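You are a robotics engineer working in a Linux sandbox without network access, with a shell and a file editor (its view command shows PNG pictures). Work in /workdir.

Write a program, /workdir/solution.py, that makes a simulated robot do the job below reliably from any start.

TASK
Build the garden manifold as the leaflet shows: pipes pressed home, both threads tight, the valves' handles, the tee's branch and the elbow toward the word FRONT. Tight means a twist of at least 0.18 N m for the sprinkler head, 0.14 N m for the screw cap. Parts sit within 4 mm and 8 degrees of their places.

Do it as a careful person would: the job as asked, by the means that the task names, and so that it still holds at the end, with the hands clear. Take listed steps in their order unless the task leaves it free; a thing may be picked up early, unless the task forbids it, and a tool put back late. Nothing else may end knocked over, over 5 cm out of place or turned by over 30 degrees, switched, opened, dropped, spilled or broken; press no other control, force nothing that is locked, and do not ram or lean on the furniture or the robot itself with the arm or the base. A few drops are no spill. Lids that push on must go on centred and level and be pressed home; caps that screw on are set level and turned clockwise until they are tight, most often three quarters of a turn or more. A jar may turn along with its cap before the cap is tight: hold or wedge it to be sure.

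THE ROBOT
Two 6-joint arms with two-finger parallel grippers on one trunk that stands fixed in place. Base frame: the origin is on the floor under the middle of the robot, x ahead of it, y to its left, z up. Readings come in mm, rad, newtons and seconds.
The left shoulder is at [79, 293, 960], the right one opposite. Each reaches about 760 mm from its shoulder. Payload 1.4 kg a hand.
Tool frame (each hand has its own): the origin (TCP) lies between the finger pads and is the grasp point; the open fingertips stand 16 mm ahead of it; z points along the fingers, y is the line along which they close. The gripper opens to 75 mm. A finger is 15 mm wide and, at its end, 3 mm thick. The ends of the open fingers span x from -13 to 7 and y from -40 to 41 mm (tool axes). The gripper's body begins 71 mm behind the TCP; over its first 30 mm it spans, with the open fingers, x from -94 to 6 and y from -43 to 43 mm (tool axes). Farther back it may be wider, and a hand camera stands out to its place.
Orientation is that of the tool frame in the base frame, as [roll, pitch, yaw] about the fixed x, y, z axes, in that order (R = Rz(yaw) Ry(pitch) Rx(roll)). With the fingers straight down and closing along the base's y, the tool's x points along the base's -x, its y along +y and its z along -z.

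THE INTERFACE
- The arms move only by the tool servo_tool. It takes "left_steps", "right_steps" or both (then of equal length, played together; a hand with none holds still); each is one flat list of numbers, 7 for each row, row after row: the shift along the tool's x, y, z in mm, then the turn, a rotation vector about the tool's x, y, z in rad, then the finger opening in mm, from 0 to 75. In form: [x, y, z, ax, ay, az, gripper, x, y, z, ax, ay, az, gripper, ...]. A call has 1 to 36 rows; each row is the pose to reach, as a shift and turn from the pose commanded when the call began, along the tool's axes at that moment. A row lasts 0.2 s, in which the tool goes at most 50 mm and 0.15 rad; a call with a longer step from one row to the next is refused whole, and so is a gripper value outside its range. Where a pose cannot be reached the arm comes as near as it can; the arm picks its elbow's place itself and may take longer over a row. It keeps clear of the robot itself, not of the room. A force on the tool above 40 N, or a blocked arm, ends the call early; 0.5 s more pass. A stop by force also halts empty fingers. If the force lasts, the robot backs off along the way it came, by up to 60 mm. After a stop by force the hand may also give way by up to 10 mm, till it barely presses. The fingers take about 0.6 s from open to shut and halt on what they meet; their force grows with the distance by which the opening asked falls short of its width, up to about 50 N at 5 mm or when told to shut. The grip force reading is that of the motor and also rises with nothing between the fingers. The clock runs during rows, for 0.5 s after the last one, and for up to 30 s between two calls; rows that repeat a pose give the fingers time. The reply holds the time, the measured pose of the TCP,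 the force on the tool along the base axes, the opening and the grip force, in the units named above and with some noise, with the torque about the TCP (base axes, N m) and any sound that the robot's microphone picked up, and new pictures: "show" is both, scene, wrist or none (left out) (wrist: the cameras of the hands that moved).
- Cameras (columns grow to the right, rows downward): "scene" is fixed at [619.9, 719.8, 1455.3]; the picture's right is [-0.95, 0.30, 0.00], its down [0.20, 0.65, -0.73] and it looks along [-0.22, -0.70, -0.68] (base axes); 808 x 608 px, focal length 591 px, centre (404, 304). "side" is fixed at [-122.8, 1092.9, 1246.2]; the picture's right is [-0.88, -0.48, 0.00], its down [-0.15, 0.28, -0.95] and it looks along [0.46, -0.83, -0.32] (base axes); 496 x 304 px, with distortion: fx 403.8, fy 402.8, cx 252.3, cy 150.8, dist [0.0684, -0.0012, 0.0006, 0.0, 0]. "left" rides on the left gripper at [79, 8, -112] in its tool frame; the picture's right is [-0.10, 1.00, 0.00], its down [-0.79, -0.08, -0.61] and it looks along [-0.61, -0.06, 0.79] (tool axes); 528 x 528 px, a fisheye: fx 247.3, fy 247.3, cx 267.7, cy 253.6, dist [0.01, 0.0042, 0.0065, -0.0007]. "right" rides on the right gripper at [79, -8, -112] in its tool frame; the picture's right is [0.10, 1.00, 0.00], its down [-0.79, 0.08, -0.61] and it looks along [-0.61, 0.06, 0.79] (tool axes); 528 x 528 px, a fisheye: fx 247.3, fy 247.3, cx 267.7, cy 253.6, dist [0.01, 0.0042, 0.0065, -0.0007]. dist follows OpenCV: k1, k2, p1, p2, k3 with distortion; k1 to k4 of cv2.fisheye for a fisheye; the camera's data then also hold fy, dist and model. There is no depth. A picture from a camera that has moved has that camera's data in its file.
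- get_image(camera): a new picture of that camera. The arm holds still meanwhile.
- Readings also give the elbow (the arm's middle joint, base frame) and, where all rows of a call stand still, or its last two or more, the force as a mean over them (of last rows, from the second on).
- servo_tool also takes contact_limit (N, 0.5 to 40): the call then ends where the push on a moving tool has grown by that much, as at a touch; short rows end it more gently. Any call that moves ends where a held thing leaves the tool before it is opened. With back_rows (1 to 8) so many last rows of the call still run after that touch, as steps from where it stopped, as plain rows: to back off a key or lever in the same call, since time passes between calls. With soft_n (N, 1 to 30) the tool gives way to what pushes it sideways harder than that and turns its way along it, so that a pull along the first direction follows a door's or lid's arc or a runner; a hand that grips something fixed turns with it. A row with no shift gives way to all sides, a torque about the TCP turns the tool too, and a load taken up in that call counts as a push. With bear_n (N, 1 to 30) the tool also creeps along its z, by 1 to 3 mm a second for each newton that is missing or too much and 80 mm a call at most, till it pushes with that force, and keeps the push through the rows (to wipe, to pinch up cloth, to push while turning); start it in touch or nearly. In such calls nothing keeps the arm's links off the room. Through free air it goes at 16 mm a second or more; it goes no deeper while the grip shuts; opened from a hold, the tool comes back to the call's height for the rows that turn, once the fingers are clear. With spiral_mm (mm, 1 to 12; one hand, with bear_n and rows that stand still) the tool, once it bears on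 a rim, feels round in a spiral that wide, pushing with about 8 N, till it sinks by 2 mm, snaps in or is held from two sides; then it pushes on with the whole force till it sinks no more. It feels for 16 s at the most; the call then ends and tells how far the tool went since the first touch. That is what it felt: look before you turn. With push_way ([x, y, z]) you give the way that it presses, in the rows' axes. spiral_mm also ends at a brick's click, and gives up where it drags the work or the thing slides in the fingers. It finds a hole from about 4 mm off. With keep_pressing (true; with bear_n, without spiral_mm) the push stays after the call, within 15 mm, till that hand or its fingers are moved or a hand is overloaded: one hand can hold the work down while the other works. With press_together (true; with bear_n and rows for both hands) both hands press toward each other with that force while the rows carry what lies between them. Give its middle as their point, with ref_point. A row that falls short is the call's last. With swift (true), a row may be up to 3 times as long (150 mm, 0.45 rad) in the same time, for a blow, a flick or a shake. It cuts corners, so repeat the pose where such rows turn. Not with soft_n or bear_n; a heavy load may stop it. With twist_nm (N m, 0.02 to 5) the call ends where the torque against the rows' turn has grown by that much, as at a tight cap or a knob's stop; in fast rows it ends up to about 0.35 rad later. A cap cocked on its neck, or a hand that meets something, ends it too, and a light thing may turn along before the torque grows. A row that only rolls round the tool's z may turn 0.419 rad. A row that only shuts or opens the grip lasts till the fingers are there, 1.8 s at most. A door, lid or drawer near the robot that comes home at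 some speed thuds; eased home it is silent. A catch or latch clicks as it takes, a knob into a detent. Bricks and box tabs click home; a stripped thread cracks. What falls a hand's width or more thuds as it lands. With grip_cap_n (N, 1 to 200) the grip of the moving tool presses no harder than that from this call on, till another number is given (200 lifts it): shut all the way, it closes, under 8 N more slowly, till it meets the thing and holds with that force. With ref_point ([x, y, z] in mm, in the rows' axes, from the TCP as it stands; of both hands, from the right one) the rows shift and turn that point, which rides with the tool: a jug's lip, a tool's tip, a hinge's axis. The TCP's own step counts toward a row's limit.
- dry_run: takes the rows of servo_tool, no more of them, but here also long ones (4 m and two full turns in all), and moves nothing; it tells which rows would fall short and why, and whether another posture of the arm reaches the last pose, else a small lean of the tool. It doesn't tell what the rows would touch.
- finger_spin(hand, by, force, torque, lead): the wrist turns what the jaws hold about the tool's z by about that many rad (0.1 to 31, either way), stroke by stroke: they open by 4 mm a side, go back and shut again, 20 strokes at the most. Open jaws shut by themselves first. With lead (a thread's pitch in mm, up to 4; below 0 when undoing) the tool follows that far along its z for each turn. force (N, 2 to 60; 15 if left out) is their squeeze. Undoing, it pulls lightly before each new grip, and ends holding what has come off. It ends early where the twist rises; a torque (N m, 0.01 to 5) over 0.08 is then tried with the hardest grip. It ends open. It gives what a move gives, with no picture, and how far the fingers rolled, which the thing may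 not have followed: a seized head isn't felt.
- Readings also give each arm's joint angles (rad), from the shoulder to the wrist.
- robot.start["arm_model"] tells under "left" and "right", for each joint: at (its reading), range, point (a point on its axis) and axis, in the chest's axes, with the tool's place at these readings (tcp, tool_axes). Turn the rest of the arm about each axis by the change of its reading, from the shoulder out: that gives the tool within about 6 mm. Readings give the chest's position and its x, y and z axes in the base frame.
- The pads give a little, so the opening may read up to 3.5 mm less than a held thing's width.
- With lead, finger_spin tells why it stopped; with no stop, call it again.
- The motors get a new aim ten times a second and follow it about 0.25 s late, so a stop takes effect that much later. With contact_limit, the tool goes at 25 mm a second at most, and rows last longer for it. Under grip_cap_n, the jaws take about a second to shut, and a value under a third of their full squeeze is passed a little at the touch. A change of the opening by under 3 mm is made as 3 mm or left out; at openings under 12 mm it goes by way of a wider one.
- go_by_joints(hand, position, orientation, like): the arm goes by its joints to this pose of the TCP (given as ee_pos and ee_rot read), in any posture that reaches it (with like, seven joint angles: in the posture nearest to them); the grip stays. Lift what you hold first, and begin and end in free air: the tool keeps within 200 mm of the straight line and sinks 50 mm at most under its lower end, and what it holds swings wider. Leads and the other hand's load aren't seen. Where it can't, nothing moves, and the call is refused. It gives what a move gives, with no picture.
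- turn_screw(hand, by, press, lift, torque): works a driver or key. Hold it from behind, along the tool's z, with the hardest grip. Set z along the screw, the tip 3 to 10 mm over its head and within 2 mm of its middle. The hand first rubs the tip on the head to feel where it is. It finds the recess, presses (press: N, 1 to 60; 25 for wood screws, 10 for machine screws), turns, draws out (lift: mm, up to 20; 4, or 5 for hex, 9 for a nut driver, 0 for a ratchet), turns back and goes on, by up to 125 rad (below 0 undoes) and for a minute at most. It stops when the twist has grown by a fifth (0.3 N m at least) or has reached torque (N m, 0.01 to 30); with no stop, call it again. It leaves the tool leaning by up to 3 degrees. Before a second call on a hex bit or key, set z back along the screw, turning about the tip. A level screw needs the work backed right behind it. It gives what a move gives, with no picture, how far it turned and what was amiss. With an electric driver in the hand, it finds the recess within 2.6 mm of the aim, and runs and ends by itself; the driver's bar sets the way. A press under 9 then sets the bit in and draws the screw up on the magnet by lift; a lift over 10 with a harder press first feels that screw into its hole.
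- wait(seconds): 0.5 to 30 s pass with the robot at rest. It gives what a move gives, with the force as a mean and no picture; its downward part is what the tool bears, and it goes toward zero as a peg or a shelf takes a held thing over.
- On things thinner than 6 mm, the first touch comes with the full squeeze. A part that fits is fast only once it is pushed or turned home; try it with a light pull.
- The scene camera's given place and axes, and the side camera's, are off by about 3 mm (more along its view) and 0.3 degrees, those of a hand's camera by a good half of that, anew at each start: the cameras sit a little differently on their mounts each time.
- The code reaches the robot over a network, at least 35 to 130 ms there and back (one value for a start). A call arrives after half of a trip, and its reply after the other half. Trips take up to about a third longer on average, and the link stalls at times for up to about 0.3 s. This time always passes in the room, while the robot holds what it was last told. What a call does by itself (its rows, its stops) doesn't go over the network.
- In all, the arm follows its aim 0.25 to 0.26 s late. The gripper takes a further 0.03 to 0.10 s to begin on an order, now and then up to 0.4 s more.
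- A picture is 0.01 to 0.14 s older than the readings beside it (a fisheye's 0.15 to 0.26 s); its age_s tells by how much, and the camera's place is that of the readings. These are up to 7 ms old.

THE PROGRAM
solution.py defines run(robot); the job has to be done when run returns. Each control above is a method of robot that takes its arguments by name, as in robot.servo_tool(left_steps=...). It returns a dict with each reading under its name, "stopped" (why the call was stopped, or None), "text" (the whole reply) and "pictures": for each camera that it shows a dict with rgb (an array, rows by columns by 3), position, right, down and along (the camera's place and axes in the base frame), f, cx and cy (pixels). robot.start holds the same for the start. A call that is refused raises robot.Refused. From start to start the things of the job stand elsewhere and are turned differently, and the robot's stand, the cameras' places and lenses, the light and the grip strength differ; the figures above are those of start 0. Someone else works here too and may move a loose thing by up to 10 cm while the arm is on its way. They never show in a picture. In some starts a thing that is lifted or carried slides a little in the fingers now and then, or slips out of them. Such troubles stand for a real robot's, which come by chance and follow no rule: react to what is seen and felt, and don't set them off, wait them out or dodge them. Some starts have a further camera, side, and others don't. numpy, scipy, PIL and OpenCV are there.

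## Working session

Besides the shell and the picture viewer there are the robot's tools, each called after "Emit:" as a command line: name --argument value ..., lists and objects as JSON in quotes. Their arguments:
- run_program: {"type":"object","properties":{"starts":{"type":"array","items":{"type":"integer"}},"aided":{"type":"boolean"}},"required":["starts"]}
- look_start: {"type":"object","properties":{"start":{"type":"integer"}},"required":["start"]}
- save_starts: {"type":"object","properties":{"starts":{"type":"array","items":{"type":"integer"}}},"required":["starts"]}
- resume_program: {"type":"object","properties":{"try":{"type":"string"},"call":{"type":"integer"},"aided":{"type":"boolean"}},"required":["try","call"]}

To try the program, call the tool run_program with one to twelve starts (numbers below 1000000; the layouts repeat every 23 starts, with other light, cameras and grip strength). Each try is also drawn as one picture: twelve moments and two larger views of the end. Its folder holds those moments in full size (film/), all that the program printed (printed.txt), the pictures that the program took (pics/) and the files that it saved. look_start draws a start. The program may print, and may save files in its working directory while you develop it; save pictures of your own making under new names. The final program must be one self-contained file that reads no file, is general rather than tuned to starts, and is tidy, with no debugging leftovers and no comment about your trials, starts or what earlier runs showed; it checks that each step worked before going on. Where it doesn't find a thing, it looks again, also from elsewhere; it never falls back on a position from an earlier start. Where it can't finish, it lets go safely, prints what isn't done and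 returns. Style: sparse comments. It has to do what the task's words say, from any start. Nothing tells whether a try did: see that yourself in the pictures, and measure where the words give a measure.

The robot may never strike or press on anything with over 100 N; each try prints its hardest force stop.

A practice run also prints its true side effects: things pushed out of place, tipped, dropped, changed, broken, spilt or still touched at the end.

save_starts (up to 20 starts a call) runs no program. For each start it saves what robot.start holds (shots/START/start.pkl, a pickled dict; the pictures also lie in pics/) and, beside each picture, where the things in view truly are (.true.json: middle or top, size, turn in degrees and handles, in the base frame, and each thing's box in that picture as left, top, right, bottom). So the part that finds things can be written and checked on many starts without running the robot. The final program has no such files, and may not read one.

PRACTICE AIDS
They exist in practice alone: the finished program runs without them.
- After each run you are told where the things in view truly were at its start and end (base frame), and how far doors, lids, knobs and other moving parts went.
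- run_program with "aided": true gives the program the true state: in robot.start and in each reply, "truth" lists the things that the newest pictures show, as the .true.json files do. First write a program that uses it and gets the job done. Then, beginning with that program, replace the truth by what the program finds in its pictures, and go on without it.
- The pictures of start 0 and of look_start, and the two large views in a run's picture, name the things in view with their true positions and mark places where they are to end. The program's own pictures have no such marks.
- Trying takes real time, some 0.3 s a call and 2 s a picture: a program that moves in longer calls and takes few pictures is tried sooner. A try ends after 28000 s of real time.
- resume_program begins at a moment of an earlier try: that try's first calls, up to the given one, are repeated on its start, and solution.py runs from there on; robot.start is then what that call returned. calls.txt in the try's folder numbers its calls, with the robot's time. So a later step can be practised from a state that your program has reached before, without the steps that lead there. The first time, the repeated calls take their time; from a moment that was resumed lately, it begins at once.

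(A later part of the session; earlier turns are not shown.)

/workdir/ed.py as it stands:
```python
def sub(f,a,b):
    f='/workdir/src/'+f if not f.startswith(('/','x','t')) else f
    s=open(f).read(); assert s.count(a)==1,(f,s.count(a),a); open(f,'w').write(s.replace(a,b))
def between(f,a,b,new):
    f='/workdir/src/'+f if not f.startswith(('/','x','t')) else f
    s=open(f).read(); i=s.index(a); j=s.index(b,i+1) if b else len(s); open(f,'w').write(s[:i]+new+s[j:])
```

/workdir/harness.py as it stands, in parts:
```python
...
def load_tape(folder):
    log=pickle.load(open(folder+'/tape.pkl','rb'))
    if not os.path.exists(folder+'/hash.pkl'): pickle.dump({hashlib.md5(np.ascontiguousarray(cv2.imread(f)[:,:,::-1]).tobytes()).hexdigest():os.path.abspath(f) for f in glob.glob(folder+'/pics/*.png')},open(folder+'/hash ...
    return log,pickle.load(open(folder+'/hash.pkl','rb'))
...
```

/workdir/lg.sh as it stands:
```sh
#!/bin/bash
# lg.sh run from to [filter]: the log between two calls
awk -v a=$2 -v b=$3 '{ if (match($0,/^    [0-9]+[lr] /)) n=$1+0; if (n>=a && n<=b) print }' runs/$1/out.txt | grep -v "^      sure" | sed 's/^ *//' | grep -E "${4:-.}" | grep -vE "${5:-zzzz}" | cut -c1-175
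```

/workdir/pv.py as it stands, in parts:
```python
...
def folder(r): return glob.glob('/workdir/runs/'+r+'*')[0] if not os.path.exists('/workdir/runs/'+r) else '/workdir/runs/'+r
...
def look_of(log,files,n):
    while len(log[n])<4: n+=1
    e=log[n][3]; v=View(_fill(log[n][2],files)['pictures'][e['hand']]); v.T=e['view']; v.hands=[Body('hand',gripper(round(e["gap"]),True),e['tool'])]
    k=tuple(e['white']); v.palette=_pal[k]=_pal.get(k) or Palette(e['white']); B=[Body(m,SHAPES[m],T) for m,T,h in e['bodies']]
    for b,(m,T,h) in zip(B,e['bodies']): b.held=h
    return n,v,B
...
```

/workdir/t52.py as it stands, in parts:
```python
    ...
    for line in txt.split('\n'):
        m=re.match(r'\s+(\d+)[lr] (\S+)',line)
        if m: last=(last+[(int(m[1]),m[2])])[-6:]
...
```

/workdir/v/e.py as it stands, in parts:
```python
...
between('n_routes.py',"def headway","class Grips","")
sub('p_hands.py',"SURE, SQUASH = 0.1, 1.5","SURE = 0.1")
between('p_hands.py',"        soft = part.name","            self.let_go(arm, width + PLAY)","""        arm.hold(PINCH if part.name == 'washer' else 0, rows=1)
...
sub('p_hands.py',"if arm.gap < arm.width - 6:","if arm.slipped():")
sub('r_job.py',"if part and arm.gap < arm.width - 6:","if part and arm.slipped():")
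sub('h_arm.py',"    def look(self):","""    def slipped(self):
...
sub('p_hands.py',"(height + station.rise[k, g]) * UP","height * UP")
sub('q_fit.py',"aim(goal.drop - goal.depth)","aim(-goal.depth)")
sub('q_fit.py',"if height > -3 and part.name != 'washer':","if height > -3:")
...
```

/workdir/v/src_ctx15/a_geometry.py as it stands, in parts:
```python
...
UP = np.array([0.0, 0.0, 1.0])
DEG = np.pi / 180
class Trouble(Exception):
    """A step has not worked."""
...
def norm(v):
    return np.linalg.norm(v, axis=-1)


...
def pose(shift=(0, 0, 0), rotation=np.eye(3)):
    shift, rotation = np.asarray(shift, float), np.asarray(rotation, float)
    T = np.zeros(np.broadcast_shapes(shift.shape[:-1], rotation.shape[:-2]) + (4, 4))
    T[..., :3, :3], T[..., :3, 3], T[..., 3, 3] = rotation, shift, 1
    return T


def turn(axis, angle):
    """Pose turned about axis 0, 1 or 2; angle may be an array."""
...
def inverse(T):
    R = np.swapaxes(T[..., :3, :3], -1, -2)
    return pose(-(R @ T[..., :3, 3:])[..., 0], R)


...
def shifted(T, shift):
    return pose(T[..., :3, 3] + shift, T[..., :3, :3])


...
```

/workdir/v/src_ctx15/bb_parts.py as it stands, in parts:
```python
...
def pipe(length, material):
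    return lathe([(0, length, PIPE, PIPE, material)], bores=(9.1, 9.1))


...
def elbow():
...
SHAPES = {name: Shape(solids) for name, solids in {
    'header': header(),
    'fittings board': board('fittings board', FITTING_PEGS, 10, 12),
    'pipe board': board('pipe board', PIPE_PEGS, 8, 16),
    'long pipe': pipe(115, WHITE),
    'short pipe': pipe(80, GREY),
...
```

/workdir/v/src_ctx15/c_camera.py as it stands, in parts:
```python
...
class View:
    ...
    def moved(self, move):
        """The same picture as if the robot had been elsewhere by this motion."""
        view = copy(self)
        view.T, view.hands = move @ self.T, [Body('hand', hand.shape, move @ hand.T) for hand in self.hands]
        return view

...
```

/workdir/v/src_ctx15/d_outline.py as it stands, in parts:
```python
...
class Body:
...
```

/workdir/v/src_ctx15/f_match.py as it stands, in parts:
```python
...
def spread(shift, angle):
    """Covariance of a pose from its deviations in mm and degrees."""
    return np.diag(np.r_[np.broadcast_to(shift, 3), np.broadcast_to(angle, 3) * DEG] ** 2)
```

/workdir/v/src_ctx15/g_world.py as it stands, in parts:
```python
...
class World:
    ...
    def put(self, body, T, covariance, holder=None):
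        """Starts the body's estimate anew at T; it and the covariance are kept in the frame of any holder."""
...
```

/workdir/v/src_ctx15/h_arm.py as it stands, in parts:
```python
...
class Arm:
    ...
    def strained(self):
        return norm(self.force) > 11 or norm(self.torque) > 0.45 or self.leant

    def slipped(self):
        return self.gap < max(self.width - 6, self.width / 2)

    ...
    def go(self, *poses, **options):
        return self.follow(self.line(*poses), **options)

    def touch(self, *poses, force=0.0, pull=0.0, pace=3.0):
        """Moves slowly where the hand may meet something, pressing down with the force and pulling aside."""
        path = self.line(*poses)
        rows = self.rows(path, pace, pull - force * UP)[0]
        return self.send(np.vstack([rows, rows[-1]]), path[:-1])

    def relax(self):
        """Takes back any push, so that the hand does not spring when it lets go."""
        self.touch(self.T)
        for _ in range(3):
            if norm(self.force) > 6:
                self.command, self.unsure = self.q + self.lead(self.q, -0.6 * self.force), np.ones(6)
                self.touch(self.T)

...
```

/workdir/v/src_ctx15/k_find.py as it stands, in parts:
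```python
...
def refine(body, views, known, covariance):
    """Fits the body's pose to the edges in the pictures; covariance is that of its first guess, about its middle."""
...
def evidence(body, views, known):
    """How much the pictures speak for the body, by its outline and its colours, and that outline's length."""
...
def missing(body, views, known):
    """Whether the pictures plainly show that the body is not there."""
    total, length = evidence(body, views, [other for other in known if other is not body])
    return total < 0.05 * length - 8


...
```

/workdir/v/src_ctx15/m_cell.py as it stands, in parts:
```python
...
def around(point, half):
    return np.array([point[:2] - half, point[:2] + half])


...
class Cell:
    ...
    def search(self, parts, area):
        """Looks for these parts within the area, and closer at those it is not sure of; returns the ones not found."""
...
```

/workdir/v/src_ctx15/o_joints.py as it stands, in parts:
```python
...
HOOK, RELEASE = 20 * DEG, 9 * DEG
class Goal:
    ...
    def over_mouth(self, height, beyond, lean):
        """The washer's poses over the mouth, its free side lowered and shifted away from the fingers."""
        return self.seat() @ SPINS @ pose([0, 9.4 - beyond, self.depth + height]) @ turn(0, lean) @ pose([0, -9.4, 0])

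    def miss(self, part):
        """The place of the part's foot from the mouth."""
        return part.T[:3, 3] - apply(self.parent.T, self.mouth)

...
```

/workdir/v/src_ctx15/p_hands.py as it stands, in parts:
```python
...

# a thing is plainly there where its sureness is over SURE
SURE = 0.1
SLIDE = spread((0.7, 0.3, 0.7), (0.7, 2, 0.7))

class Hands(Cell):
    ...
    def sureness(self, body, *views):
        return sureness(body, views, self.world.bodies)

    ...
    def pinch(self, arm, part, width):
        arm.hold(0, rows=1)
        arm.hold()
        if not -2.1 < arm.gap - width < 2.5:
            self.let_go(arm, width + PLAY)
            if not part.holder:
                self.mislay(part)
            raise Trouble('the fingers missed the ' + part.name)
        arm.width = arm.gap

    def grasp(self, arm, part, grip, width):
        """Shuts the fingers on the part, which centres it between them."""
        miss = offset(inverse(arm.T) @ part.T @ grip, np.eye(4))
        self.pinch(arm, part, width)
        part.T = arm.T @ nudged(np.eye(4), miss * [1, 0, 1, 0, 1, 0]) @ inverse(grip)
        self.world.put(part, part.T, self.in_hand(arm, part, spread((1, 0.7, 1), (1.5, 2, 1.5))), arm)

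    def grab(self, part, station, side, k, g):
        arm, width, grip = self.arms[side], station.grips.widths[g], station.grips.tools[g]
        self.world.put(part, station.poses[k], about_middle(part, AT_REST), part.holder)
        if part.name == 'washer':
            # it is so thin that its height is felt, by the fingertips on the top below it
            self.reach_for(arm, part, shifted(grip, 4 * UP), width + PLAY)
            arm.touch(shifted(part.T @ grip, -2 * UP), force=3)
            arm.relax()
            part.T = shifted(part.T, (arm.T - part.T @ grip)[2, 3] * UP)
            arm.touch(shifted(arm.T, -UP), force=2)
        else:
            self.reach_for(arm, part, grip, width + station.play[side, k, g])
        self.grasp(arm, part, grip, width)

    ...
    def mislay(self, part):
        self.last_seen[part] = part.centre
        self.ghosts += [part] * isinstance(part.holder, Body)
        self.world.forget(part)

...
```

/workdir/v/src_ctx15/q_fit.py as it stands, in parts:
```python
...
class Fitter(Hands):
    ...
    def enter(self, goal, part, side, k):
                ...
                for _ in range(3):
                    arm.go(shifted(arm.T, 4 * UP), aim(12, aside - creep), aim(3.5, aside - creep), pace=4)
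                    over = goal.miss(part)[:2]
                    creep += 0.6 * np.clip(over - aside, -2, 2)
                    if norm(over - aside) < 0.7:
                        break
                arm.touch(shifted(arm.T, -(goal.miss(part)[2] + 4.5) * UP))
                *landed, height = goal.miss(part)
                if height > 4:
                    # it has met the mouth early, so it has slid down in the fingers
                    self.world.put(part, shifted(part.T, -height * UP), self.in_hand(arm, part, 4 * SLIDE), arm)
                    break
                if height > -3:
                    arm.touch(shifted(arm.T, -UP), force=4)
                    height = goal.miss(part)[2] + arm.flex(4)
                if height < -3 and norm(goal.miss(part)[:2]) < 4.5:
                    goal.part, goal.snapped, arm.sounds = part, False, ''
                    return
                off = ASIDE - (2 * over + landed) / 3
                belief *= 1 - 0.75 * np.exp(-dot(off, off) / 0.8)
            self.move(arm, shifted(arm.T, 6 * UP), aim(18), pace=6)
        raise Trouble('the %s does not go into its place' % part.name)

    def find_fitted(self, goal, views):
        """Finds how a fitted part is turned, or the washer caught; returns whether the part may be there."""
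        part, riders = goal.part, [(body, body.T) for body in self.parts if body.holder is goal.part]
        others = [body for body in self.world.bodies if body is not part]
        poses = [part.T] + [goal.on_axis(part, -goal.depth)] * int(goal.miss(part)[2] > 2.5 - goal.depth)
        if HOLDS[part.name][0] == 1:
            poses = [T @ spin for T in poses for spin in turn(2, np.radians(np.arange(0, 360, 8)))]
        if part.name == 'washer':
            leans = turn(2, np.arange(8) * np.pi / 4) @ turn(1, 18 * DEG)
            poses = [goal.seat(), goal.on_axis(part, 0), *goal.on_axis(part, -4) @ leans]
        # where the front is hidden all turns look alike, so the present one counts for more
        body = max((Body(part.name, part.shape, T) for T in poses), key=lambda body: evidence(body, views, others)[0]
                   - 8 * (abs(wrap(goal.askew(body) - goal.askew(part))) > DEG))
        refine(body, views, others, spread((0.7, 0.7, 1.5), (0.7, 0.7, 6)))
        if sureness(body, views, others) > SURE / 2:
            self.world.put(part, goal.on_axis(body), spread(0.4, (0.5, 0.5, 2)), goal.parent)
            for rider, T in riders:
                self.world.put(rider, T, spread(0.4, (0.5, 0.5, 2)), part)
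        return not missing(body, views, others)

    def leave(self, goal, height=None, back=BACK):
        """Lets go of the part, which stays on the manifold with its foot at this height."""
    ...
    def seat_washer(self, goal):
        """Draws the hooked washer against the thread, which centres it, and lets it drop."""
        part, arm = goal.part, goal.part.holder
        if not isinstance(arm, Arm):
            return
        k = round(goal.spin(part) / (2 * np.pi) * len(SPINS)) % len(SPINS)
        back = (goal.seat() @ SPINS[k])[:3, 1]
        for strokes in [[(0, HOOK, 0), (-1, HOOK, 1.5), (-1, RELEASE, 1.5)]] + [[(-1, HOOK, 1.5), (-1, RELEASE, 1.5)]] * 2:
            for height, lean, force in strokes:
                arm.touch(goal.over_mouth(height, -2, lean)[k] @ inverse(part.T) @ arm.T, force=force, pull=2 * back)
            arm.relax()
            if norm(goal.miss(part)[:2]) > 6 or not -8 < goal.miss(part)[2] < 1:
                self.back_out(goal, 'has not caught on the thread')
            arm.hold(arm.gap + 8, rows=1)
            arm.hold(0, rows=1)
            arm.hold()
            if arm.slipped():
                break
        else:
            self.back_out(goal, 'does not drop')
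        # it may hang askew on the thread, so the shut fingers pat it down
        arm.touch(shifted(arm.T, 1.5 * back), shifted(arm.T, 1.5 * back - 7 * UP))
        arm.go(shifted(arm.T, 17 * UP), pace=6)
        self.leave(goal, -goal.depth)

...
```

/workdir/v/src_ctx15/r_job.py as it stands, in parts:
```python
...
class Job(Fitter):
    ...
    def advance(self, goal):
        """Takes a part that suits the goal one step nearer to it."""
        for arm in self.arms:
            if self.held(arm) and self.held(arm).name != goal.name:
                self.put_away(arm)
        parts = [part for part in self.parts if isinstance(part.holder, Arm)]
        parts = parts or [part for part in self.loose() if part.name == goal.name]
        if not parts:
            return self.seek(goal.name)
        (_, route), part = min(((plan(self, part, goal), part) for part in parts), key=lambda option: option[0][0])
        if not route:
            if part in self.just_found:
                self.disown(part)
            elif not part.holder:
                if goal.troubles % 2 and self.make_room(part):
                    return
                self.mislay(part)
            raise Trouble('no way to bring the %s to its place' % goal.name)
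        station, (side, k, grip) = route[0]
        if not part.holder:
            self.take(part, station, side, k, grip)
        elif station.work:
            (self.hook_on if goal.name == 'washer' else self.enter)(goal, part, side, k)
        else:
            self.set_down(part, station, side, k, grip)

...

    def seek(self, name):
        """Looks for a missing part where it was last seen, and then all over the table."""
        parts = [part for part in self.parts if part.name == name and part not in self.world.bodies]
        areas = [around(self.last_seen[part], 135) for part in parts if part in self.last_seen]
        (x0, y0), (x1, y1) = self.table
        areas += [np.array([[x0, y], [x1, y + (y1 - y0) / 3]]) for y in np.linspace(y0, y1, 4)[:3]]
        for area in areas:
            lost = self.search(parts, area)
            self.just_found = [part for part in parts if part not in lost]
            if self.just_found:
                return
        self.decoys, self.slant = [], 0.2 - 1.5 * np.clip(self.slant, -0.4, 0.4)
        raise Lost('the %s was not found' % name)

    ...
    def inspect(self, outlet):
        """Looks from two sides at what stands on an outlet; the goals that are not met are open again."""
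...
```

```bash
cd /workdir && cat src/h_arm.py
```

```text
# ---------------------------------------------------------------- an arm

FLEX = 1 / 450
GIVE = 1 / np.array([80.0, 80, 80, 11, 11, 11]) + FLEX
BACKLASH = np.array([0.155, 0.03, 0.015, 0.005, 0.058, 0.03]) * DEG
DRIFT = spread(0.35, 0.09)
OPEN, EXCESS_WEIGHT = 75.0, 1.2
# the upper arm, the forearm, the wrist and the camera, each in the frame of its link
LIMBS = {1: Shape(lathe([(100, UPPER_ARM + 20, 45, 45, ROBOT)])),
         2: Shape(lathe([(0, FOREARM, 45, 45, ROBOT)], axis=unit((-60, 0, 245)))),
         3: Shape(lathe([(-100, 40, 42, 42, ROBOT)]) + lathe([(0, 102, 36, 36, ROBOT)], (0, 0, -70), (1, 0, 0))),
         6: Shape(box((-8, 105), (-26, 26), (-142, -90), ROBOT))}


def read_pose(reply, hand):
    return pose(reply[hand + '_ee_pos'], Rotation.from_euler('xyz', reply[hand + '_ee_rot']).as_matrix())


class Arm:
    """Takes and gives true poses; its errors are part of the world's state."""

    def __init__(self, robot, world, hand):
        self.robot, self.world, self.hand = robot, world, hand
        self.q = solve_joints(hand, read_pose(robot.start, hand))[0]
        self.command, self.lash = self.q.copy(), np.zeros(6)
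        self.gap, self.opening = robot.start[hand + '_finger_gap'], OPEN
        self.mount = inverse(read_pose(robot.start, hand)) @ View(robot.start['pictures'][hand]).T
        self.palette = self.view = self.stopped = self.leant = self.width = None
        self.force = self.torque = np.zeros(3)
        self.unsure, self.sounds, self.support = np.ones(6), '', {}
        # the joints' zero errors are taken to cancel at the tool where it points down
        down = solve_joints(hand, pose([380, 250 * SIDES[hand], 880]) @ FINGERS_DOWN)[0]
        tie = np.vstack([np.eye(6), -jacobian(hand, down)[:3]])
        zero = np.array([0.4, 0.7, 0.4, 3, 2.5, 3]) * DEG
        slots = world.extend(tie @ [0, 0.5 * DEG, 0, 0, 0, 0], tie * zero ** 2 @ tie.T + np.diag([0] * 6 + [16] * 3))
        self.zero, self.base = slots[:6], slots[6:]
        self.sag = world.extend(np.array([0, 1.5, 1, 1.7, 2.4, 0]) * DEG, np.diag(np.array([0, 1, 1, 0.5, 0.5, 0]) * DEG) ** 2)
        self.drift = world.extend(np.zeros(6), DRIFT)
        self.seat = world.extend(np.zeros(6), spread((1.3, 1.3, 2.3), 0.18))
        self.T = self.true_pose(self.q, self.lash)
        world.arms[hand] = self

    def levers(self, q):
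        """The hand's lever about each joint, in metres."""
        frames = links(self.hand, q)
        mass = (frames[6] @ [-44, 0, -90, 1])[..., :3]
        return np.stack([dot(frame[..., :3, k], np.cross(mass - frame[..., :3, 3], -UP))
                         for frame, k in zip(frames, JOINT_AXES)], -1) / 1000

    def errors(self, q, lash):
        return self.world.x[self.zero] + self.world.x[self.sag] * self.levers(q) - BACKLASH * lash

    def true_pose(self, q, lash):
        x = self.world.x
        return nudged(shifted(links(self.hand, q + self.errors(q, lash))[6], x[self.base]), x[self.drift])

    def joints(self, T):
        """Readings at which the tool truly is at T, and the margin to the arm's limits."""
        x = self.world.x
        undone = pose(T[..., :3, 3] - x[self.base] - x[self.drift[:3]],
                      Rotation.from_rotvec(-x[self.drift[3:]]).as_matrix() @ T[..., :3, :3])
        q, margin = solve_joints(self.hand, undone)
        q = q - self.errors(q - x[self.zero], 0)
        inside = np.minimum(np.minimum(q - JOINT_LOW, JOINT_HIGH - q).min(-1), q[..., 2] - FOREARM_BEND - 0.2)
        return q, np.minimum(margin + 0.03, inside)

    def camera(self, T=None):
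        step = self.world.x[self.seat]
        return (self.T if T is None else T) @ self.mount @ nudged(np.eye(4), step)

    def sensitivity(self, camera=False):
        S, A = np.zeros((6, len(self.world.x))), about(self.T[:3, 3])
        J = A @ jacobian(self.hand, self.q + self.world.x[self.zero])
        S[:, self.zero], S[:, self.sag], S[:3, self.base], S[:, self.drift] = J, J * self.levers(self.q), np.eye(3), A
        if camera:
            T = self.camera()
            S[:, self.seat] = about(T[:3, 3]) @ both_axes(T)
        return S

    def hand_body(self, own):
        return Body('hand', gripper(round(self.gap), own), self.T, self)

    def bulk(self, q, gap):
        """The arm as an obstacle to the other one."""
        frames = links(self.hand, q)[:6] + [self.true_pose(q, 0)]
        return [Body('arm', shape, frames[k]) for k, shape in [*LIMBS.items(), (6, gripper(round(gap)))]]

    def note(self, reply, passed=()):
        """Takes in the readings after a call that led through the joint angles passed."""
        q, world = solve_joints(self.hand, read_pose(reply, self.hand))[0], self.world
        path = np.diff(np.vstack([self.q, *passed, q]), axis=0)
        for step in path:
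            self.lash = np.clip(self.lash + step / (0.1 * DEG), -1, 1)
        kept = np.exp(-(np.abs(path).sum(0) @ [500, 500, 400, 200, 150, 100]) / 80)
        world.x[self.drift] *= kept
        world.P[self.drift] *= kept
        world.P[:, self.drift] *= kept
        world.P[np.ix_(self.drift, self.drift)] += (1 - kept ** 2) * DRIFT
        self.q, self.gap = q, reply[self.hand + '_finger_gap']
        self.force = np.array(reply[self.hand + '_wrist_force'])
        self.torque = np.array(reply[self.hand + '_wrist_torque'])
        world.refresh()

    def take_in(self, picture):
        view = View(picture)
        view.T = self.camera()
        view.palette = self.palette = self.palette or Palette(table_white(view))
        return view

    def friction(self, q):
        """How far each joint trails its command while it moves."""
        band = np.array([0.24, 0.06, 0.40, 0.32, 0.31, 0.31])
        band[1] += 1.6 * abs(self.levers(q)[1])
        return band * DEG

    def lead(self, q, force):
        """How far the command has to lead each joint for the tool to push with this force."""
        return GIVE * (jacobian(self.hand, q)[:3].T @ force) / 1000

    def flex(self, force):
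        """How far the readings sink under a downward push while the tool stays."""
        return force * FLEX * norm(jacobian(self.hand, self.q)[2]) ** 2 / 1000

    def steps(self, commands, openings):
        steps = inverse(links(self.hand, self.command)[6]) @ links(self.hand, commands)[6]
        rows = np.c_[steps[:, :3, 3], Rotation.from_matrix(steps[:, :3, :3]).as_rotvec(), openings]
        return {self.hand + '_steps': np.round(rows, 5).ravel().tolist()}

    def within_reach(self, path):
        """How many of these joint angles the robot would let the arm reach, one after the other."""
        reply = self.robot.dry_run(**self.steps(path + self.command - self.q, [self.opening] * len(path)))
        short = re.search(self.hand + r' hand would fall short: row (\d+)', reply['text'])
        return int(short[1]) - 1 if short else len(path)

    def send(self, commands, passed=(), opening=None, look=False):
        """Plays rows of commanded joint angles, with any new opening from halfway on; returns whether it got through."""
        opening, rows = self.opening if opening is None else opening, [self.command]
        for command in commands:
            step = offset(*links(self.hand, np.array([command, rows[-1]]))[6])
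            rows += list(np.linspace(rows[-1], command, int(max(norm(step[:3]) / 44, norm(step[3:]) / 0.13)) + 2)[1:])
        half, rows = (len(rows) - 1) // 2, np.array(rows[1:] + rows[-1:] * (2 if look else 0))
        letting_go = self.opening == 0 < opening
        for chunk in np.array_split(np.arange(len(rows)), len(rows) // 34 + 1):
            openings = np.where(chunk < half, self.opening, opening)
            reply = self.robot.servo_tool(**self.steps(rows[chunk], openings),
                                          **({'show': 'wrist'} if look and chunk[-1] == len(rows) - 1 else {}))
            self.command, self.opening = rows[chunk[-1]], float(openings[-1])
            self.stopped, self.leant = reply['stopped'], 'leant on' in reply['text']
            self.sounds += ' ' + str(reply.get('heard', ''))
            through = not self.stopped and all(float(mm) <= 2 for mm in re.findall(r'short by ([\d.]+) mm', reply['text']))
            if not through:
                break
        self.note(reply, passed if through else ())
        if letting_go or not through:
            self.command, self.unsure = self.q + EXCESS_WEIGHT * GIVE * self.levers(self.q), np.ones(6)
        if look and through:
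            self.view = self.take_in(reply['pictures'][self.hand])
            self.support = self.world.observe(self, self.view)
        elif look and self.stopped:
            self.look()
        return through

    def strained(self):
        return norm(self.force) > 11 or norm(self.torque) > 0.45 or self.leant

    def slipped(self):
        return self.gap < max(self.width - 6, self.width / 2)

    def look(self):
        stopped = self.stopped
        self.hold(rows=1, look=True)
        self.stopped = stopped

    def rows(self, path, pace, force=np.zeros(3)):
        """Commands along a path of joint angles, ahead of it by the joints' friction and by a push."""
        rows, start = [], self.q
        way = np.clip((self.command - self.q - self.lead(self.q, force)) / self.friction(self.q), -1, 1)
        for end in path:
            step = offset(*links(self.hand, np.array([end, start]))[6])
            count = int(max(norm(step[:3]) / pace, max(norm(step[3:]), np.abs(end - start).max()) / 0.1)) + 1
            ahead = np.sign(end - start)
            way = ahead + (way - ahead) * np.exp(-np.abs(end - start) / (0.1 * DEG))
            rows += list(np.linspace(start, end, count + 1)[1:] + self.friction(end) * way + self.lead(end, force))
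            start = end
        return np.array(rows), way

    def follow(self, path, pace=30.0, **options):
        """Moves through free air along a path of joint angles."""
        before, (rows, way) = self.q, self.rows(path, pace)
        if not self.send(np.vstack([rows, rows[-1]]), path[:-1], **options):
            if not self.stopped:
                raise NoWay('the %s arm has fallen short' % self.hand)
            return False
        # the true command is not reported, so it is inferred from where the joints come to rest
        if norm(self.force) < 5:
            band = self.friction(self.q)
            moved = (np.abs(way) > 0.9) & ((self.q - before) * way > 0.15 * DEG)
            error = self.q + band * np.where(moved, way, np.clip((self.command - self.q) / band, -1.2, 1.2)) - self.command
            self.command = self.command + error * np.maximum(self.unsure, 0.3)
            self.unsure = np.where(moved, self.unsure / (1 + self.unsure), self.unsure)
        return True

    def line(self, *poses):
        """Joint angles along straight lines through the poses."""
        points, start = [], self.T
        for T in poses:
            step = offset(T, start)
            count = int(max(norm(step[:3]) / 12, norm(step[3:]) / 0.09)) + 1
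            points += [nudged(start, step * k / count) for k in range(1, count + 1)]
            start = T
        q, margins = self.joints(np.array(points))
        if margins.min() < min(-0.12, margins[0] - 0.02):
            raise NoWay('out of reach of the %s arm' % self.hand)
        return q

    def go(self, *poses, **options):
        return self.follow(self.line(*poses), **options)

    def touch(self, *poses, force=0.0, pull=0.0, pace=3.0):
        """Moves slowly where the hand may meet something, pressing down with the force and pulling aside."""
        path = self.line(*poses)
        rows = self.rows(path, pace, pull - force * UP)[0]
        return self.send(np.vstack([rows, rows[-1]]), path[:-1])

    def relax(self):
        """Takes back any push, so that the hand does not spring when it lets go."""
        self.touch(self.T)
        for _ in range(3):
            if norm(self.force) > 6:
                self.command, self.unsure = self.q + self.lead(self.q, -0.6 * self.force), np.ones(6)
                self.touch(self.T)

    def pulse(self, q, force, stay=3):
        """Presses down for a moment from the joint angles q."""
        top, rest = (q + self.lead(q, -push * UP) for push in (force, 2))
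        count = max(4, int(norm(offset(*links(self.hand, np.array([top, q]))[6])[:3]) / 32) + 1)
        return self.send(np.vstack([np.linspace(self.command, top, count + 1)[1:], [top] * stay,
                                    np.linspace(top, rest, count + 1)[1:]]))

    def hold(self, opening=None, rows=2, **options):
        return self.send(np.array([self.command] * rows), opening=opening, **options)
```

```bash
cd /workdir && sed -n '1,/TROUBLE enter 300/p' runs/034_start172/out.txt | tac | sed '/>install/q' | tac | grep -vE "second_look|standby|sure " | cut -c1-190 | awk 'NR<=2 || /take|>|!!|raised/ || NR>42' | head -60; ./lg.sh 034_start179 318 336 "" "second_look|standby|sure " | cut -c1-190
```

```text
>install #235 t=571 == long pipe
 >grab #235 t=571 long pipe L at(614 361 728) axis(0.0 0.0 1.0) tilt44 reach557 grip(0 0 68) cost0.5 play16
  >reach_for #235 t=571 
    244l _go2<take g20.8 F(1 0 -1) Tz0.03
    245l watch<take g20.8 F(0 -1 -1) Tz0.00 hand(8.0 0.3 8.1) s68 T(0.4 1.3 1.8) t1 y-94.0
 >enter #245 t=592 
    278l touch<enter g20.8 F(1 0 4) Tz0.01 miss(4.1 -2.6 1.0) lean0.7
    279l touch<enter g20.8 F(0 0 5) Tz-0.05 miss(4.1 -2.1 0.3) lean0.6
    280l _go2<enter g20.8 F(0 -0 -0) Tz0.01 miss(0.7 0.3 3.3) lean0.5
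    281l touch<enter g20.8 F(0 0 4) Tz0.02 miss(5.4 -3.7 0.8) lean1.0
    282l touch<enter g20.8 F(1 -1 5) Tz-0.01 miss(5.8 -2.7 0.1) lean1.0
    283l _go2<enter g20.8 F(-2 1 -1) Tz-0.01 miss(2.0 -1.9 27.7) lean0.6
    284l watch<review g20.8 F(-1 0 -1) Tz0.02 miss(4.1 -2.2 28.5) lean1.7 hand(5.9 -0.1 6.8) s61 T(2.4 2.4 -1.5) t4 y-167.0 |68 T(2.7 2.6 1.2) t0 y-88.0
    286l _go2<enter g20.8 F(-1 2 -1) Tz0.01 miss(-0.0 1.6 5.4) lean0.7 hand(6.0 -0.0 7.4) s65 T(1.8 2.8 -0.4) t0 y-168.0 |65 T(2.7 2.5 1.2) t0 y-88.0
    288l _go2<enter g20.8 F(2 -2 0) Tz-0.02 miss(-0.5 0.2 2.1) lean0.7
    289l touch<enter g20.8 F(1 -1 1) Tz0.01 miss(-0.0 -1.1 0.9) lean0.5
    290l touch<enter g20.8 F(-2 1 1) Tz-0.02 miss(-1.6 0.9 -0.1) lean1.0
    291l _go2<enter g20.8 F(2 -1 -1) Tz-0.02 miss(-0.5 0.0 2.0) lean0.8
!!TROUBLE enter 291 out of reach of the left arm
 >recover #291 t=678 
    292l travel<park g20.8 F(0 -0 -1) Tz0.02
    293r travel<park g74.8 F(-0 0 -1) Tz0.01
  >find_header #293 t=689 
    294l travel<try_view g20.8 F(-2 2 -0) Tz0.02 hand(6.2 -0.0 7.4) s69 T(2.3 0.6 -4.4) t5 y-126.0
  >inspect #294 t=694 
 >enter #294 t=694 
    295l travel<enter g20.8 F(-1 2 0) Tz0.03 miss(-3.6 0.9 20.0) lean0.1 hand(6.3 -0.1 7.4) s63 T(2.5 2.3 -2.6) t2 y-153.0 |62 T(3.1 2.1 0.4) t0 y-88.0
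    296r travel<stand_by g74.8 F(-0 0 1) Tz-0.01 miss(-3.6 0.9 20.0) lean0.1
    297l watch<review g20.8 F(-1 0 0) Tz0.03 miss(-3.0 1.3 19.2) lean0.2 hand(6.7 -0.1 7.8) s61 T(3.1 2.0 -1.7) t2 y-152.0 |63 T(3.2 2.3 0.5) t0 y-88.0
    299l _go2<enter g20.8 F(-2 1 0) Tz-0.02 miss(-0.7 -1.5 7.1) lean0.1 hand(6.9 -0.0 8.3) s56 T(2.6 2.5 -1.6) t1 y-153.0 |62 T(3.2 2.1 0.6) t0 y-88.0
!!TROUBLE enter 300 out of reach of the left arm
318r touch<set_down g30.2 F(-1 -1 4) Tz0.02
319r let_go<set_down g46.3 F(1 -0 0) Tz0.01
320r _go2<let_go g46.3 F(1 2 -0) Tz-0.04 s68 T(0.2 -1.4 -0.3) t0 y29.0
>grab #320 t=777 adaptor L at(439 1 720) axis(0.0 -0.0 1.0) tilt14 reach483 grip(0 0 28) cost0.2 play16
>reach_for #320 t=777 
321r travel<park g46.3 F(1 -1 1) Tz-0.01
322l travel<reach_for g47.0 F(-1 1 0) Tz0.00 s62 T(0.0 0.5 -0.4) t0 y29.0
323l _go2<reach_for g47.0 F(-2 1 0) Tz0.00 s56 T(0.1 0.5 -0.5) t0 y29.0
324l _go2<close_in g47.0 F(-2 1 -0) Tz0.05 s53 T(0.1 0.4 -0.6) t0 y29.0
325l pinch<grasp g30.2 F(0 0 -0) Tz0.03
326l pinch<grasp g30.2 F(-0 -0 0) Tz-0.02
327l _go2<take g30.2 F(-0 0 -1) Tz-0.01
328l watch<take g30.2 F(-0 0 -1) Tz-0.02 hand(0.6 0.0 4.4) s51 T(-0.2 0.1 -1.1) t0 y29.0
>enter #328 t=797 
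329l travel<enter g30.2 F(2 -1 0) Tz-0.02 miss(1.0 -1.2 23.3) lean0.7 hand(0.8 0.0 4.1) s44 T(-2.2 -1.4 1.6) t1 y74.0 |57 T(-0.4 -1.0 0.7) t0 y-91.0
330r travel<stand_by g75.1 F(0 0 1) Tz0.00 miss(1.0 -1.2 23.3) lean0.7
331l watch<review g30.2 F(1 -0 -0) Tz-0.03 miss(2.0 -1.3 23.5) lean5.4 hand(1.6 0.1 3.7) s43 T(-1.2 -0.8 1.2) t0 y74.0 |59 T(-0.3 -0.9 0.7) t0 y-91.0
!!TROUBLE enter 332 out of reach of the left arm
>recover #332 t=810 
333l travel<park g30.2 F(1 0 1) Tz0.00
334r travel<park g75.1 F(-1 1 -1) Tz-0.02
>find_header #334 t=820 
335l travel<try_view g30.2 F(-2 2 -2) Tz-0.01 hand(1.9 0.1 3.2) s33 T(-1.8 -1.8 -0.8) t7 y88.0
336l travel<park g30.2 F(-1 -0 -1) Tz0.04
```

```bash
cd /workdir && sed -n 1,75p src/g_world.py; grep -h "fitted washer" runs/03[34]*/out.txt | cut -c1-120
```

```text
# ---------------------------------------------------------------- what is known of the room and the arms

BORNE_OUT = 0.17


class World:
    """A Kalman filter over the arms' errors and the poses of all things."""

    def __init__(self):
        self.x, self.P = np.zeros(0), np.zeros((0, 0))
        self.arms, self.bodies = {}, []

    def extend(self, mean, covariance):
        slots = len(self.x) + np.arange(len(mean))
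        self.x, self.P = np.r_[self.x, mean], block_diag(self.P, covariance)
        return slots

    def put(self, body, T, covariance, holder=None):
        """Starts the body's estimate anew at T; it and the covariance are kept in the frame of any holder."""
        if body.slots is None:
            body.slots = self.extend(np.zeros(6), covariance)
        if body not in self.bodies:
            self.bodies.append(body)
        self.x[body.slots] = self.P[body.slots] = self.P[:, body.slots] = 0
        self.P[np.ix_(body.slots, body.slots)] = covariance
        body.holder, body.anchor, body.T = holder, inverse(holder.T) @ T if holder else T, T

    def doubt(self, body, covariance):
        self.P[np.ix_(body.slots, body.slots)] += covariance

    def forget(self, body):
        if body in self.bodies:
            self.bodies.remove(body)
        body.holder = None

    def measure(self, body, T, frame, covariance):
        """Takes in that the body is at T, as judged from a frame with this sensitivity."""
        S = np.linalg.solve(about(body.T[:3, 3]), self.sensitivity(body) - frame)
        gain = self.P @ S.T @ np.linalg.inv(S @ self.P @ S.T + covariance)
        self.x, self.P = self.x + gain @ offset(T, body.T), self.P - gain @ S @ self.P
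        self.refresh()

    def refresh(self):
        for arm in self.arms.values():
            arm.T = arm.true_pose(arm.q, arm.lash)
        for body in sorted(self.bodies, key=Body.storey):
            T = nudged(body.anchor, self.x[body.slots])
            body.T = body.holder.T @ T if body.holder else T

    def sensitivity(self, body):
        """The body's twist for each change of the state."""
        if isinstance(body.holder, Body):
            S = self.sensitivity(body.holder)
        else:
            S = body.holder.sensitivity() if body.holder else np.zeros((6, len(self.x)))
        if body.slots is not None:
            S[:, body.slots] = about(body.T[:3, 3]) @ (both_axes(body.holder.T) if body.holder else np.eye(6))
        return S

    def observe(self, arm, view):
        """Fits the state to a picture; returns each body's support in it."""
        view.T, view.hands = arm.camera(), [other.hand_body(other is arm) for other in self.arms.values()]
        prior, wanted = self.x, [body for body in self.bodies if view.may_show(body)]
        fits = [self.fit(arm, view, wanted, prior, prior, 6.0)]
        if fits[0][0] < BORNE_OUT:
            fits += [self.fit(arm, view, wanted, prior, start, 3.0) for start in self.leaps(arm, view, wanted, prior)]
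        share, x, covariance, support = max(fits, key=lambda fit: fit[0] + 0.07 * (fit is fits[0]))
        self.P = covariance if share > BORNE_OUT / 2 else (covariance + 3 * self.P) / 4
        self.assume(x, arm, view)
        return support

    def assume(self, x, arm, view):
        self.x = x
   fitted washer True sure 30 miss (-0.3 -0.0 -5.0) askew 0.0  T(-1.1 0.1 -0.3) t15 y-100.0 |  T(2.0 0.7 -0.6) t0 y115.0
   fitted washer True sure 29 miss (-0.2 -0.0 -13.9) askew 0.0  T(-0.3 -0.2 0.8) t0 y19.0 |  T(1.6 0.0 0.9) t0 y-88.0
   fitted washer True sure 30 miss (-0.2 -0.0 -14.1) askew 0.0  T(-0.3 0.1 1.0) t0 y7.0 |  T(1.3 -0.0 1.1) t0 y-88.0
   fitted washer True sure 39 miss (-0.2 0.0 -14.1) askew 0.0  T(-1.6 -0.3 0.7) t0 y-95.0 |  T(0.4 -1.7 -0.5) t0 y111.0
   fitted washer True sure 37 miss (-0.2 -0.0 -13.7) askew -0.0  T(-1.7 1.9 0.5) t0 y-19.0 |  T(-0.3 2.4 0.7) t0 y-86.0
   fitted washer True sure 43 miss (-0.1 0.0 -14.0) askew -0.0  T(-1.8 1.9 0.5) t0 y-19.0 |  T(-0.3 2.1 0.7) t0 y-86.0
   fitted washer True sure 30 miss (-0.1 -0.1 -14.0) askew 0.0  T(-1.6 2.3 1.7) t0 y62.0 |  T(1.2 1.9 1.2) t0 y-88.0
   fitted washer True sure 47 miss (-0.2 0.0 -14.0) askew 0.0  T(-1.9 1.5 1.4) t0 y-26.0 |  T(1.6 1.2 1.2) t0 y-96.0
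   fitted washer True sure 31 miss (-0.2 -0.0 -14.0) askew 0.0  T(0.3 1.9 1.9) t0 y28.0 |  T(1.8 1.2 1.7) t0 y-92.0
   fitted washer True sure 36 miss (-0.2 -0.0 -14.2) askew 0.0  T(-1.6 -2.1 1.1) t0 y-27.0 |  T(0.6 -0.8 0.6) t0 y-91.0
   fitted washer True sure 30 miss (-0.1 0.0 -14.2) askew -0.0  T(1.0 -0.1 1.0) t0 y-25.0 |  T(2.3 -0.1 1.1) t0 y-88.0
   fitted washer True sure 40 miss (-0.2 -0.0 -14.3) askew 0.0  T(-1.8 -2.7 1.0) t0 y5.0 |  T(0.4 -1.4 0.9) t0 y-83.0
```

```bash
cd /workdir && cat > t57.py <<'E'
# washer on the adaptor: evidence where it is, and where it is not
from pv import *
import re
def test(run,calls,label):
    log,files=load_tape(folder(run)); V=[]
    for n in calls:
        n,v,B=look_of(log,files,n); a=[b for b in B if b.name=='adaptor'][0]; V.append((v,a.T))
    aT=V[-1][1]; views=[v.moved(aT@inverse(T)) for v,T in V]
    others=[b for b in B if b.name!='washer' or b.held]
    seat=aT@pose([0,0,46.4-13.7]); leans=turn(2,np.arange(8)*np.pi/4)@turn(1,18*DEG)
    poses=[seat,shifted(seat,13.7*UP),*shifted(seat,9.7*UP)@leans]
    body=max((Body('washer',SHAPES['washer'],T) for T in poses),key=lambda b:evidence(b,views,others)[0])
    refine(body,views,others,spread((0.7,0.7,1.5),(0.7,0.7,6))); t,l=evidence(body,views,others)
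    print(label,run,calls,'sure %.2f total %.0f len %.0f'%(t/(l+40),t,l),'missing',missing(body,views,others),'z %.1f'%(body.T[2,3]-seat[2,3]))
test('034_start162',[519,520],'YES'); test('034_start164',[548,549],'YES')
for f in sorted(glob.glob('runs/03[34]_*/out.txt')+glob.glob('runs/029_*/out.txt')):
    L=open(f).read().split('\n'); run=f.split('/')[1]; washer=False
    for i,l in enumerate(L):
        if '>seat_washer' in l: break
        if 'fitted adaptor' in l:
            c=[int(re.match(r'\s+(\d+)',x)[1]) for x in L[i-3:i] if re.match(r'\s+\d+[lr] ',x) and ('try_view' in x or ' s' in x[40:])][-2:]
            try: test(run,c,'no ')
            except Exception as e: print(run,c,repr(e)[:50])
E
python t57.py
```

```text
YES 034_start162 [519, 520] sure 0.41 total 62 len 112 missing False z -0.5
YES 034_start164 [548, 549] sure 0.37 total 82 len 183 missing False z -0.3
no  029_start100 [343, 344] sure 0.06 total 15 len 201 missing False z 0.8
no  029_start100 [501, 502] sure -0.03 total -8 len 237 missing True z 1.1
no  029_start100 [580, 581] sure -0.05 total -8 len 137 missing True z -2.7
no  029_start100 [671, 672] sure -0.10 total -20 len 166 missing True z -2.8
no  029_start100 [1085, 1086] sure 0.03 total 8 len 253 missing False z 0.4
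no  029_start100 [1112, 1113] sure -0.06 total -15 len 218 missing True z 1.4
no  029_start100 [1137, 1138] sure -0.02 total -5 len 224 missing True z 0.7
no  029_start103 [371, 372] sure -0.05 total -12 len 224 missing True z 9.1
no  029_start106 [569, 570] sure -0.10 total -25 len 217 missing True z 10.7
no  029_start106 [704, 705] sure 0.03 total 5 len 114 missing False z -2.6
no  029_start110 [342, 343] sure 0.11 total 26 len 197 missing False z 0.7
no  029_start112 [345, 346] sure -0.10 total -24 len 209 missing True z 11.1
no  029_start112 [514, 515] sure -0.14 total -35 len 211 missing True z -0.9
no  029_start112 [525, 526] sure -0.10 total -16 len 122 missing True z -2.5
no  029_start112 [831, 832] sure -0.07 total -19 len 224 missing True z -0.4
no  029_start114 [445, 446] sure -0.30 total -54 len 136 missing True z -0.6
no  029_start92 [397, 398] sure 0.03 total 9 len 209 missing False z 9.5
no  029_start92 [562, 563] sure 0.00 total 0 len 86 missing False z -2.4
no  029_start92 [585, 586] sure 0.03 total 6 len 181 missing False z -2.8
no  029_start92 [613, 615] sure -0.18 total -21 len 76 missing True z -2.4
no  029_start92 [637, 638] sure 0.04 total 6 len 109 missing False z -2.7
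no  029_start92 [662, 664] sure -0.08 total -15 len 159 missing True z 9.6
no  029_start92 [881, 882] sure 0.09 total 25 len 237 missing False z 0.5
no  029_start92 [907, 908] sure 0.04 total 9 len 224 missing False z 9.5
no  029_start95 [421, 422] sure -0.17 total -50 len 256 missing True z 6.8
no  029_start97 [373, 374] sure -0.02 total -5 len 200 missing True z 1.1
no  029_start97 [516, 517] sure -0.07 total -13 len 152 missing True z 11.2
no  029_start97 [536, 537] sure -0.02 total -5 len 227 missing True z 0.5
no  029_start97 [553, 554] sure -0.10 total -18 len 151 missing True z 11.5
no  029_start97 [569, 570] sure -0.11 total -29 len 218 missing True z 1.0
no  029_start97 [589, 590] sure -0.05 total -10 len 170 missing True z 11.3
no  029_start97 [609, 610] sure -0.13 total -34 len 227 missing True z 1.3
no  029_start97 [623, 624] sure -0.10 total -24 len 207 missing True z 12.4
no  029_start97 [637, 638] sure -0.04 total -10 len 215 missing True z 0.4
no  029_start97 [658, 659] sure -0.06 total -15 len 195 missing True z 1.0
no  029_start97 [678, 679] sure -0.10 total -27 len 229 missing True z 1.4
no  029_start97 [698, 699] sure -0.05 total -13 len 230 missing True z 1.3
no  029_start97 [720, 721] sure -0.09 total -21 len 177 missing True z 11.4
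no  029_start97 [940, 941] sure 0.00 total 0 len 0 missing False z -2.5
no  029_start97 [996, 997] sure -0.04 total -5 len 111 missing True z 1.7
no  029_start97 [1079, 1080] sure -0.02 total -4 len 205 missing True z 0.1
no  029_start97 [1192, 1193] sure 0.01 total 2 len 215 missing True z 0.2
no  033_start130 [389, 390] sure 0.08 total 13 len 117 missing False z -0.6
no  033_start135 [330, 331] sure -0.08 total -18 len 175 missing True z 10.7
no  034_start162 [333, 334] sure -0.10 total -27 len 221 missing True z 8.1
no  034_start164 [420, 421] sure -0.25 total -72 len 248 missing True z 7.4
no  034_start166 [367, 368] sure 0.01 total 3 len 192 missing False z 0.3
no  034_start167 [383, 384] sure -0.08 total -18 len 166 missing True z 0.8
no  034_start172 [435, 436] sure -0.10 total -26 len 219 missing True z 10.0
no  034_start173 [347, 348] sure -0.03 total -6 len 176 missing True z 11.0
no  034_start177 [386, 387] sure -0.12 total -34 len 232 missing True z 2.3
no  034_start179 [367, 368] sure -0.07 total -15 len 191 missing True z -0.2
no  034_start181 [337, 338] sure -0.04 total -12 len 224 missing True z 10.2
no  034_start183 [364, 365] sure -0.06 total -20 len 267 missing True z 8.9
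```

```bash
cd /workdir && cat > e1.py <<'E'
from ed import *
sub('q_fit.py','''        if sureness(body, views, others) > SURE / 2:
''','''        part.sureness = sureness(body, views, others)
        if part.sureness > SURE / 2:
''')
sub('q_fit.py','''        return not missing(body, views, others)

    def leave''','''        return part.sureness > PLAIN if part.name == 'washer' else not missing(body, views, others)

    def leave''')
sub('p_hands.py','''# a thing is plainly there where its sureness is over SURE
SURE = 0.1
''','''# a thing that is expected counts as seen from a sureness of SURE on, any other from PLAIN on
SURE, PLAIN = 0.1, 0.18
''')
sub('q_fit.py','''                if height > 4:
                    # it has met''','''                if height > 4 and arm.strained():
                    raise Trouble('the %s hand has met something' % arm.hand)
                if height > 4:
                    # it has met''')
sub('q_fit.py','''        raise Trouble('the %s does not go into its place' % part.name)
''','''        if part.name == 'elbow':
            self.swap_ends(part)
        raise Trouble('the %s does not go into its place' % part.name)
''')
between('q_fit.py','''        for strokes in [[(0, HOOK''','''            arm.relax()
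            if norm(goal.miss(part)[:2]) > 6 or not''','''
        def aim(height, lean):
            return goal.over_mouth(height, -2, lean)[k] @ inverse(part.T) @ arm.T

        for strokes in [[(0, HOOK, 0), (-1, HOOK, 1.5), (-1, RELEASE, 1.5)]] + [[(-1, HOOK, 1.5), (-1, RELEASE, 1.5)]] * 2:
            for height, lean, force in strokes:
                if not arm.slipped():
                    arm.touch(aim(height, lean), force=force, pull=2 * back)
            if arm.slipped():
                # the thread has drawn it out of the fingers
                arm.go(shifted(arm.T, 10 * UP), aim(9, RELEASE), aim(1, RELEASE), pace=6)
                break
''')
sub('p_hands.py','''        self.mislay(part)
        self.search([part], around(part.centre, 60))
''','''        self.mislay(part)
        before = part.T
        if not self.search([part], around(part.centre, 60)) and part.name == 'elbow' and part.T[:3, 0] @ before[:3, 0] < -0.8:
            self.swap_ends(part)

    def swap_ends(self, elbow):
        """The elbow's two ends look alike, but only one of them takes a pipe."""
        swap = pose([0, -40, 40], [[-1, 0, 0], [0, 0, 1], [0, 1, 0]])
        self.world.put(elbow, elbow.T @ swap, spread(1, 1.5), elbow.holder)
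''')
sub('r_job.py','''        if not parts:
            return self.seek(goal.name)
''','''        if not parts:
            return self.fell_in(goal) or self.seek(goal.name)
''')
sub('r_job.py','''    def seek(self, name):''','''    def fell_in(self, goal):
        """Whether a part that got lost over its place has dropped into it."""
        for part, point in list(self.last_seen.items()):
            if part.name == goal.name and part not in self.world.bodies and norm(point - goal.seat()[:3, 3]) < 100:
                goal.part = part
                self.world.put(part, goal.seat(), spread(0.5, (0.5, 0.5, 5)), goal.parent)
                self.inspect(goal.outlet)
                if part in self.world.bodies and part.sureness > PLAIN:
                    return True
                self.mislay(part)
                goal.part = None

    def seek(self, name):''')
E
cat ed.py; python e1.py; sed -n '/def seat_washer/,/def screw_tight/p' src/q_fit.py; sed -n 1,40p src/a_geometry.py
```

```text
def sub(f,a,b):
    f='/workdir/src/'+f if not f.startswith(('/','x','t')) else f
    s=open(f).read(); assert s.count(a)==1,(f,s.count(a),a); open(f,'w').write(s.replace(a,b))
def between(f,a,b,new):
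    f='/workdir/src/'+f if not f.startswith(('/','x','t')) else f
    s=open(f).read(); i=s.index(a); j=s.index(b,i+1) if b else len(s); open(f,'w').write(s[:i]+new+s[j:])
    def seat_washer(self, goal):
        """Draws the hooked washer against the thread, which centres it, and lets it drop."""
        part, arm = goal.part, goal.part.holder
        if not isinstance(arm, Arm):
            return
        k = round(goal.spin(part) / (2 * np.pi) * len(SPINS)) % len(SPINS)
        back = (goal.seat() @ SPINS[k])[:3, 1]

        def aim(height, lean):
            return goal.over_mouth(height, -2, lean)[k] @ inverse(part.T) @ arm.T

        for strokes in [[(0, HOOK, 0), (-1, HOOK, 1.5), (-1, RELEASE, 1.5)]] + [[(-1, HOOK, 1.5), (-1, RELEASE, 1.5)]] * 2:
            for height, lean, force in strokes:
                if not arm.slipped():
                    arm.touch(aim(height, lean), force=force, pull=2 * back)
            if arm.slipped():
                # the thread has drawn it out of the fingers
                arm.go(shifted(arm.T, 10 * UP), aim(9, RELEASE), aim(1, RELEASE), pace=6)
                break
            arm.relax()
            if norm(goal.miss(part)[:2]) > 6 or not -8 < goal.miss(part)[2] < 1:
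                self.back_out(goal, 'has not caught on the thread')
            arm.hold(arm.gap + 8, rows=1)
            arm.hold(0, rows=1)
            arm.hold()
            if arm.slipped():
                break
        else:
            self.back_out(goal, 'does not drop')
        # it may hang askew on the thread, so the shut fingers pat it down
        arm.touch(shifted(arm.T, 1.5 * back), shifted(arm.T, 1.5 * back - 7 * UP))
        arm.go(shifted(arm.T, 17 * UP), pace=6)
        self.leave(goal, -goal.depth)

    def screw_tight(self, goal):
import re
from contextlib import suppress
from copy import copy
from functools import lru_cache
from itertools import product

import cv2
import numpy as np
from scipy.linalg import block_diag
from scipy.sparse.csgraph import dijkstra
from scipy.spatial import ConvexHull
from scipy.spatial.transform import Rotation

UP = np.array([0.0, 0.0, 1.0])
DEG = np.pi / 180


class Trouble(Exception):
    """A step has not worked."""


class NoWay(Trouble):
    """An arm cannot get to a pose."""


class Lost(Trouble):
    """A part is nowhere to be seen."""


# ---------------------------------------------------------------- rigid poses (4 x 4, mm)

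def unit(v):
    v = np.asarray(v, float)
    return v / np.maximum(np.linalg.norm(v, axis=-1, keepdims=True), 1e-12)


def norm(v):
    return np.linalg.norm(v, axis=-1)
```

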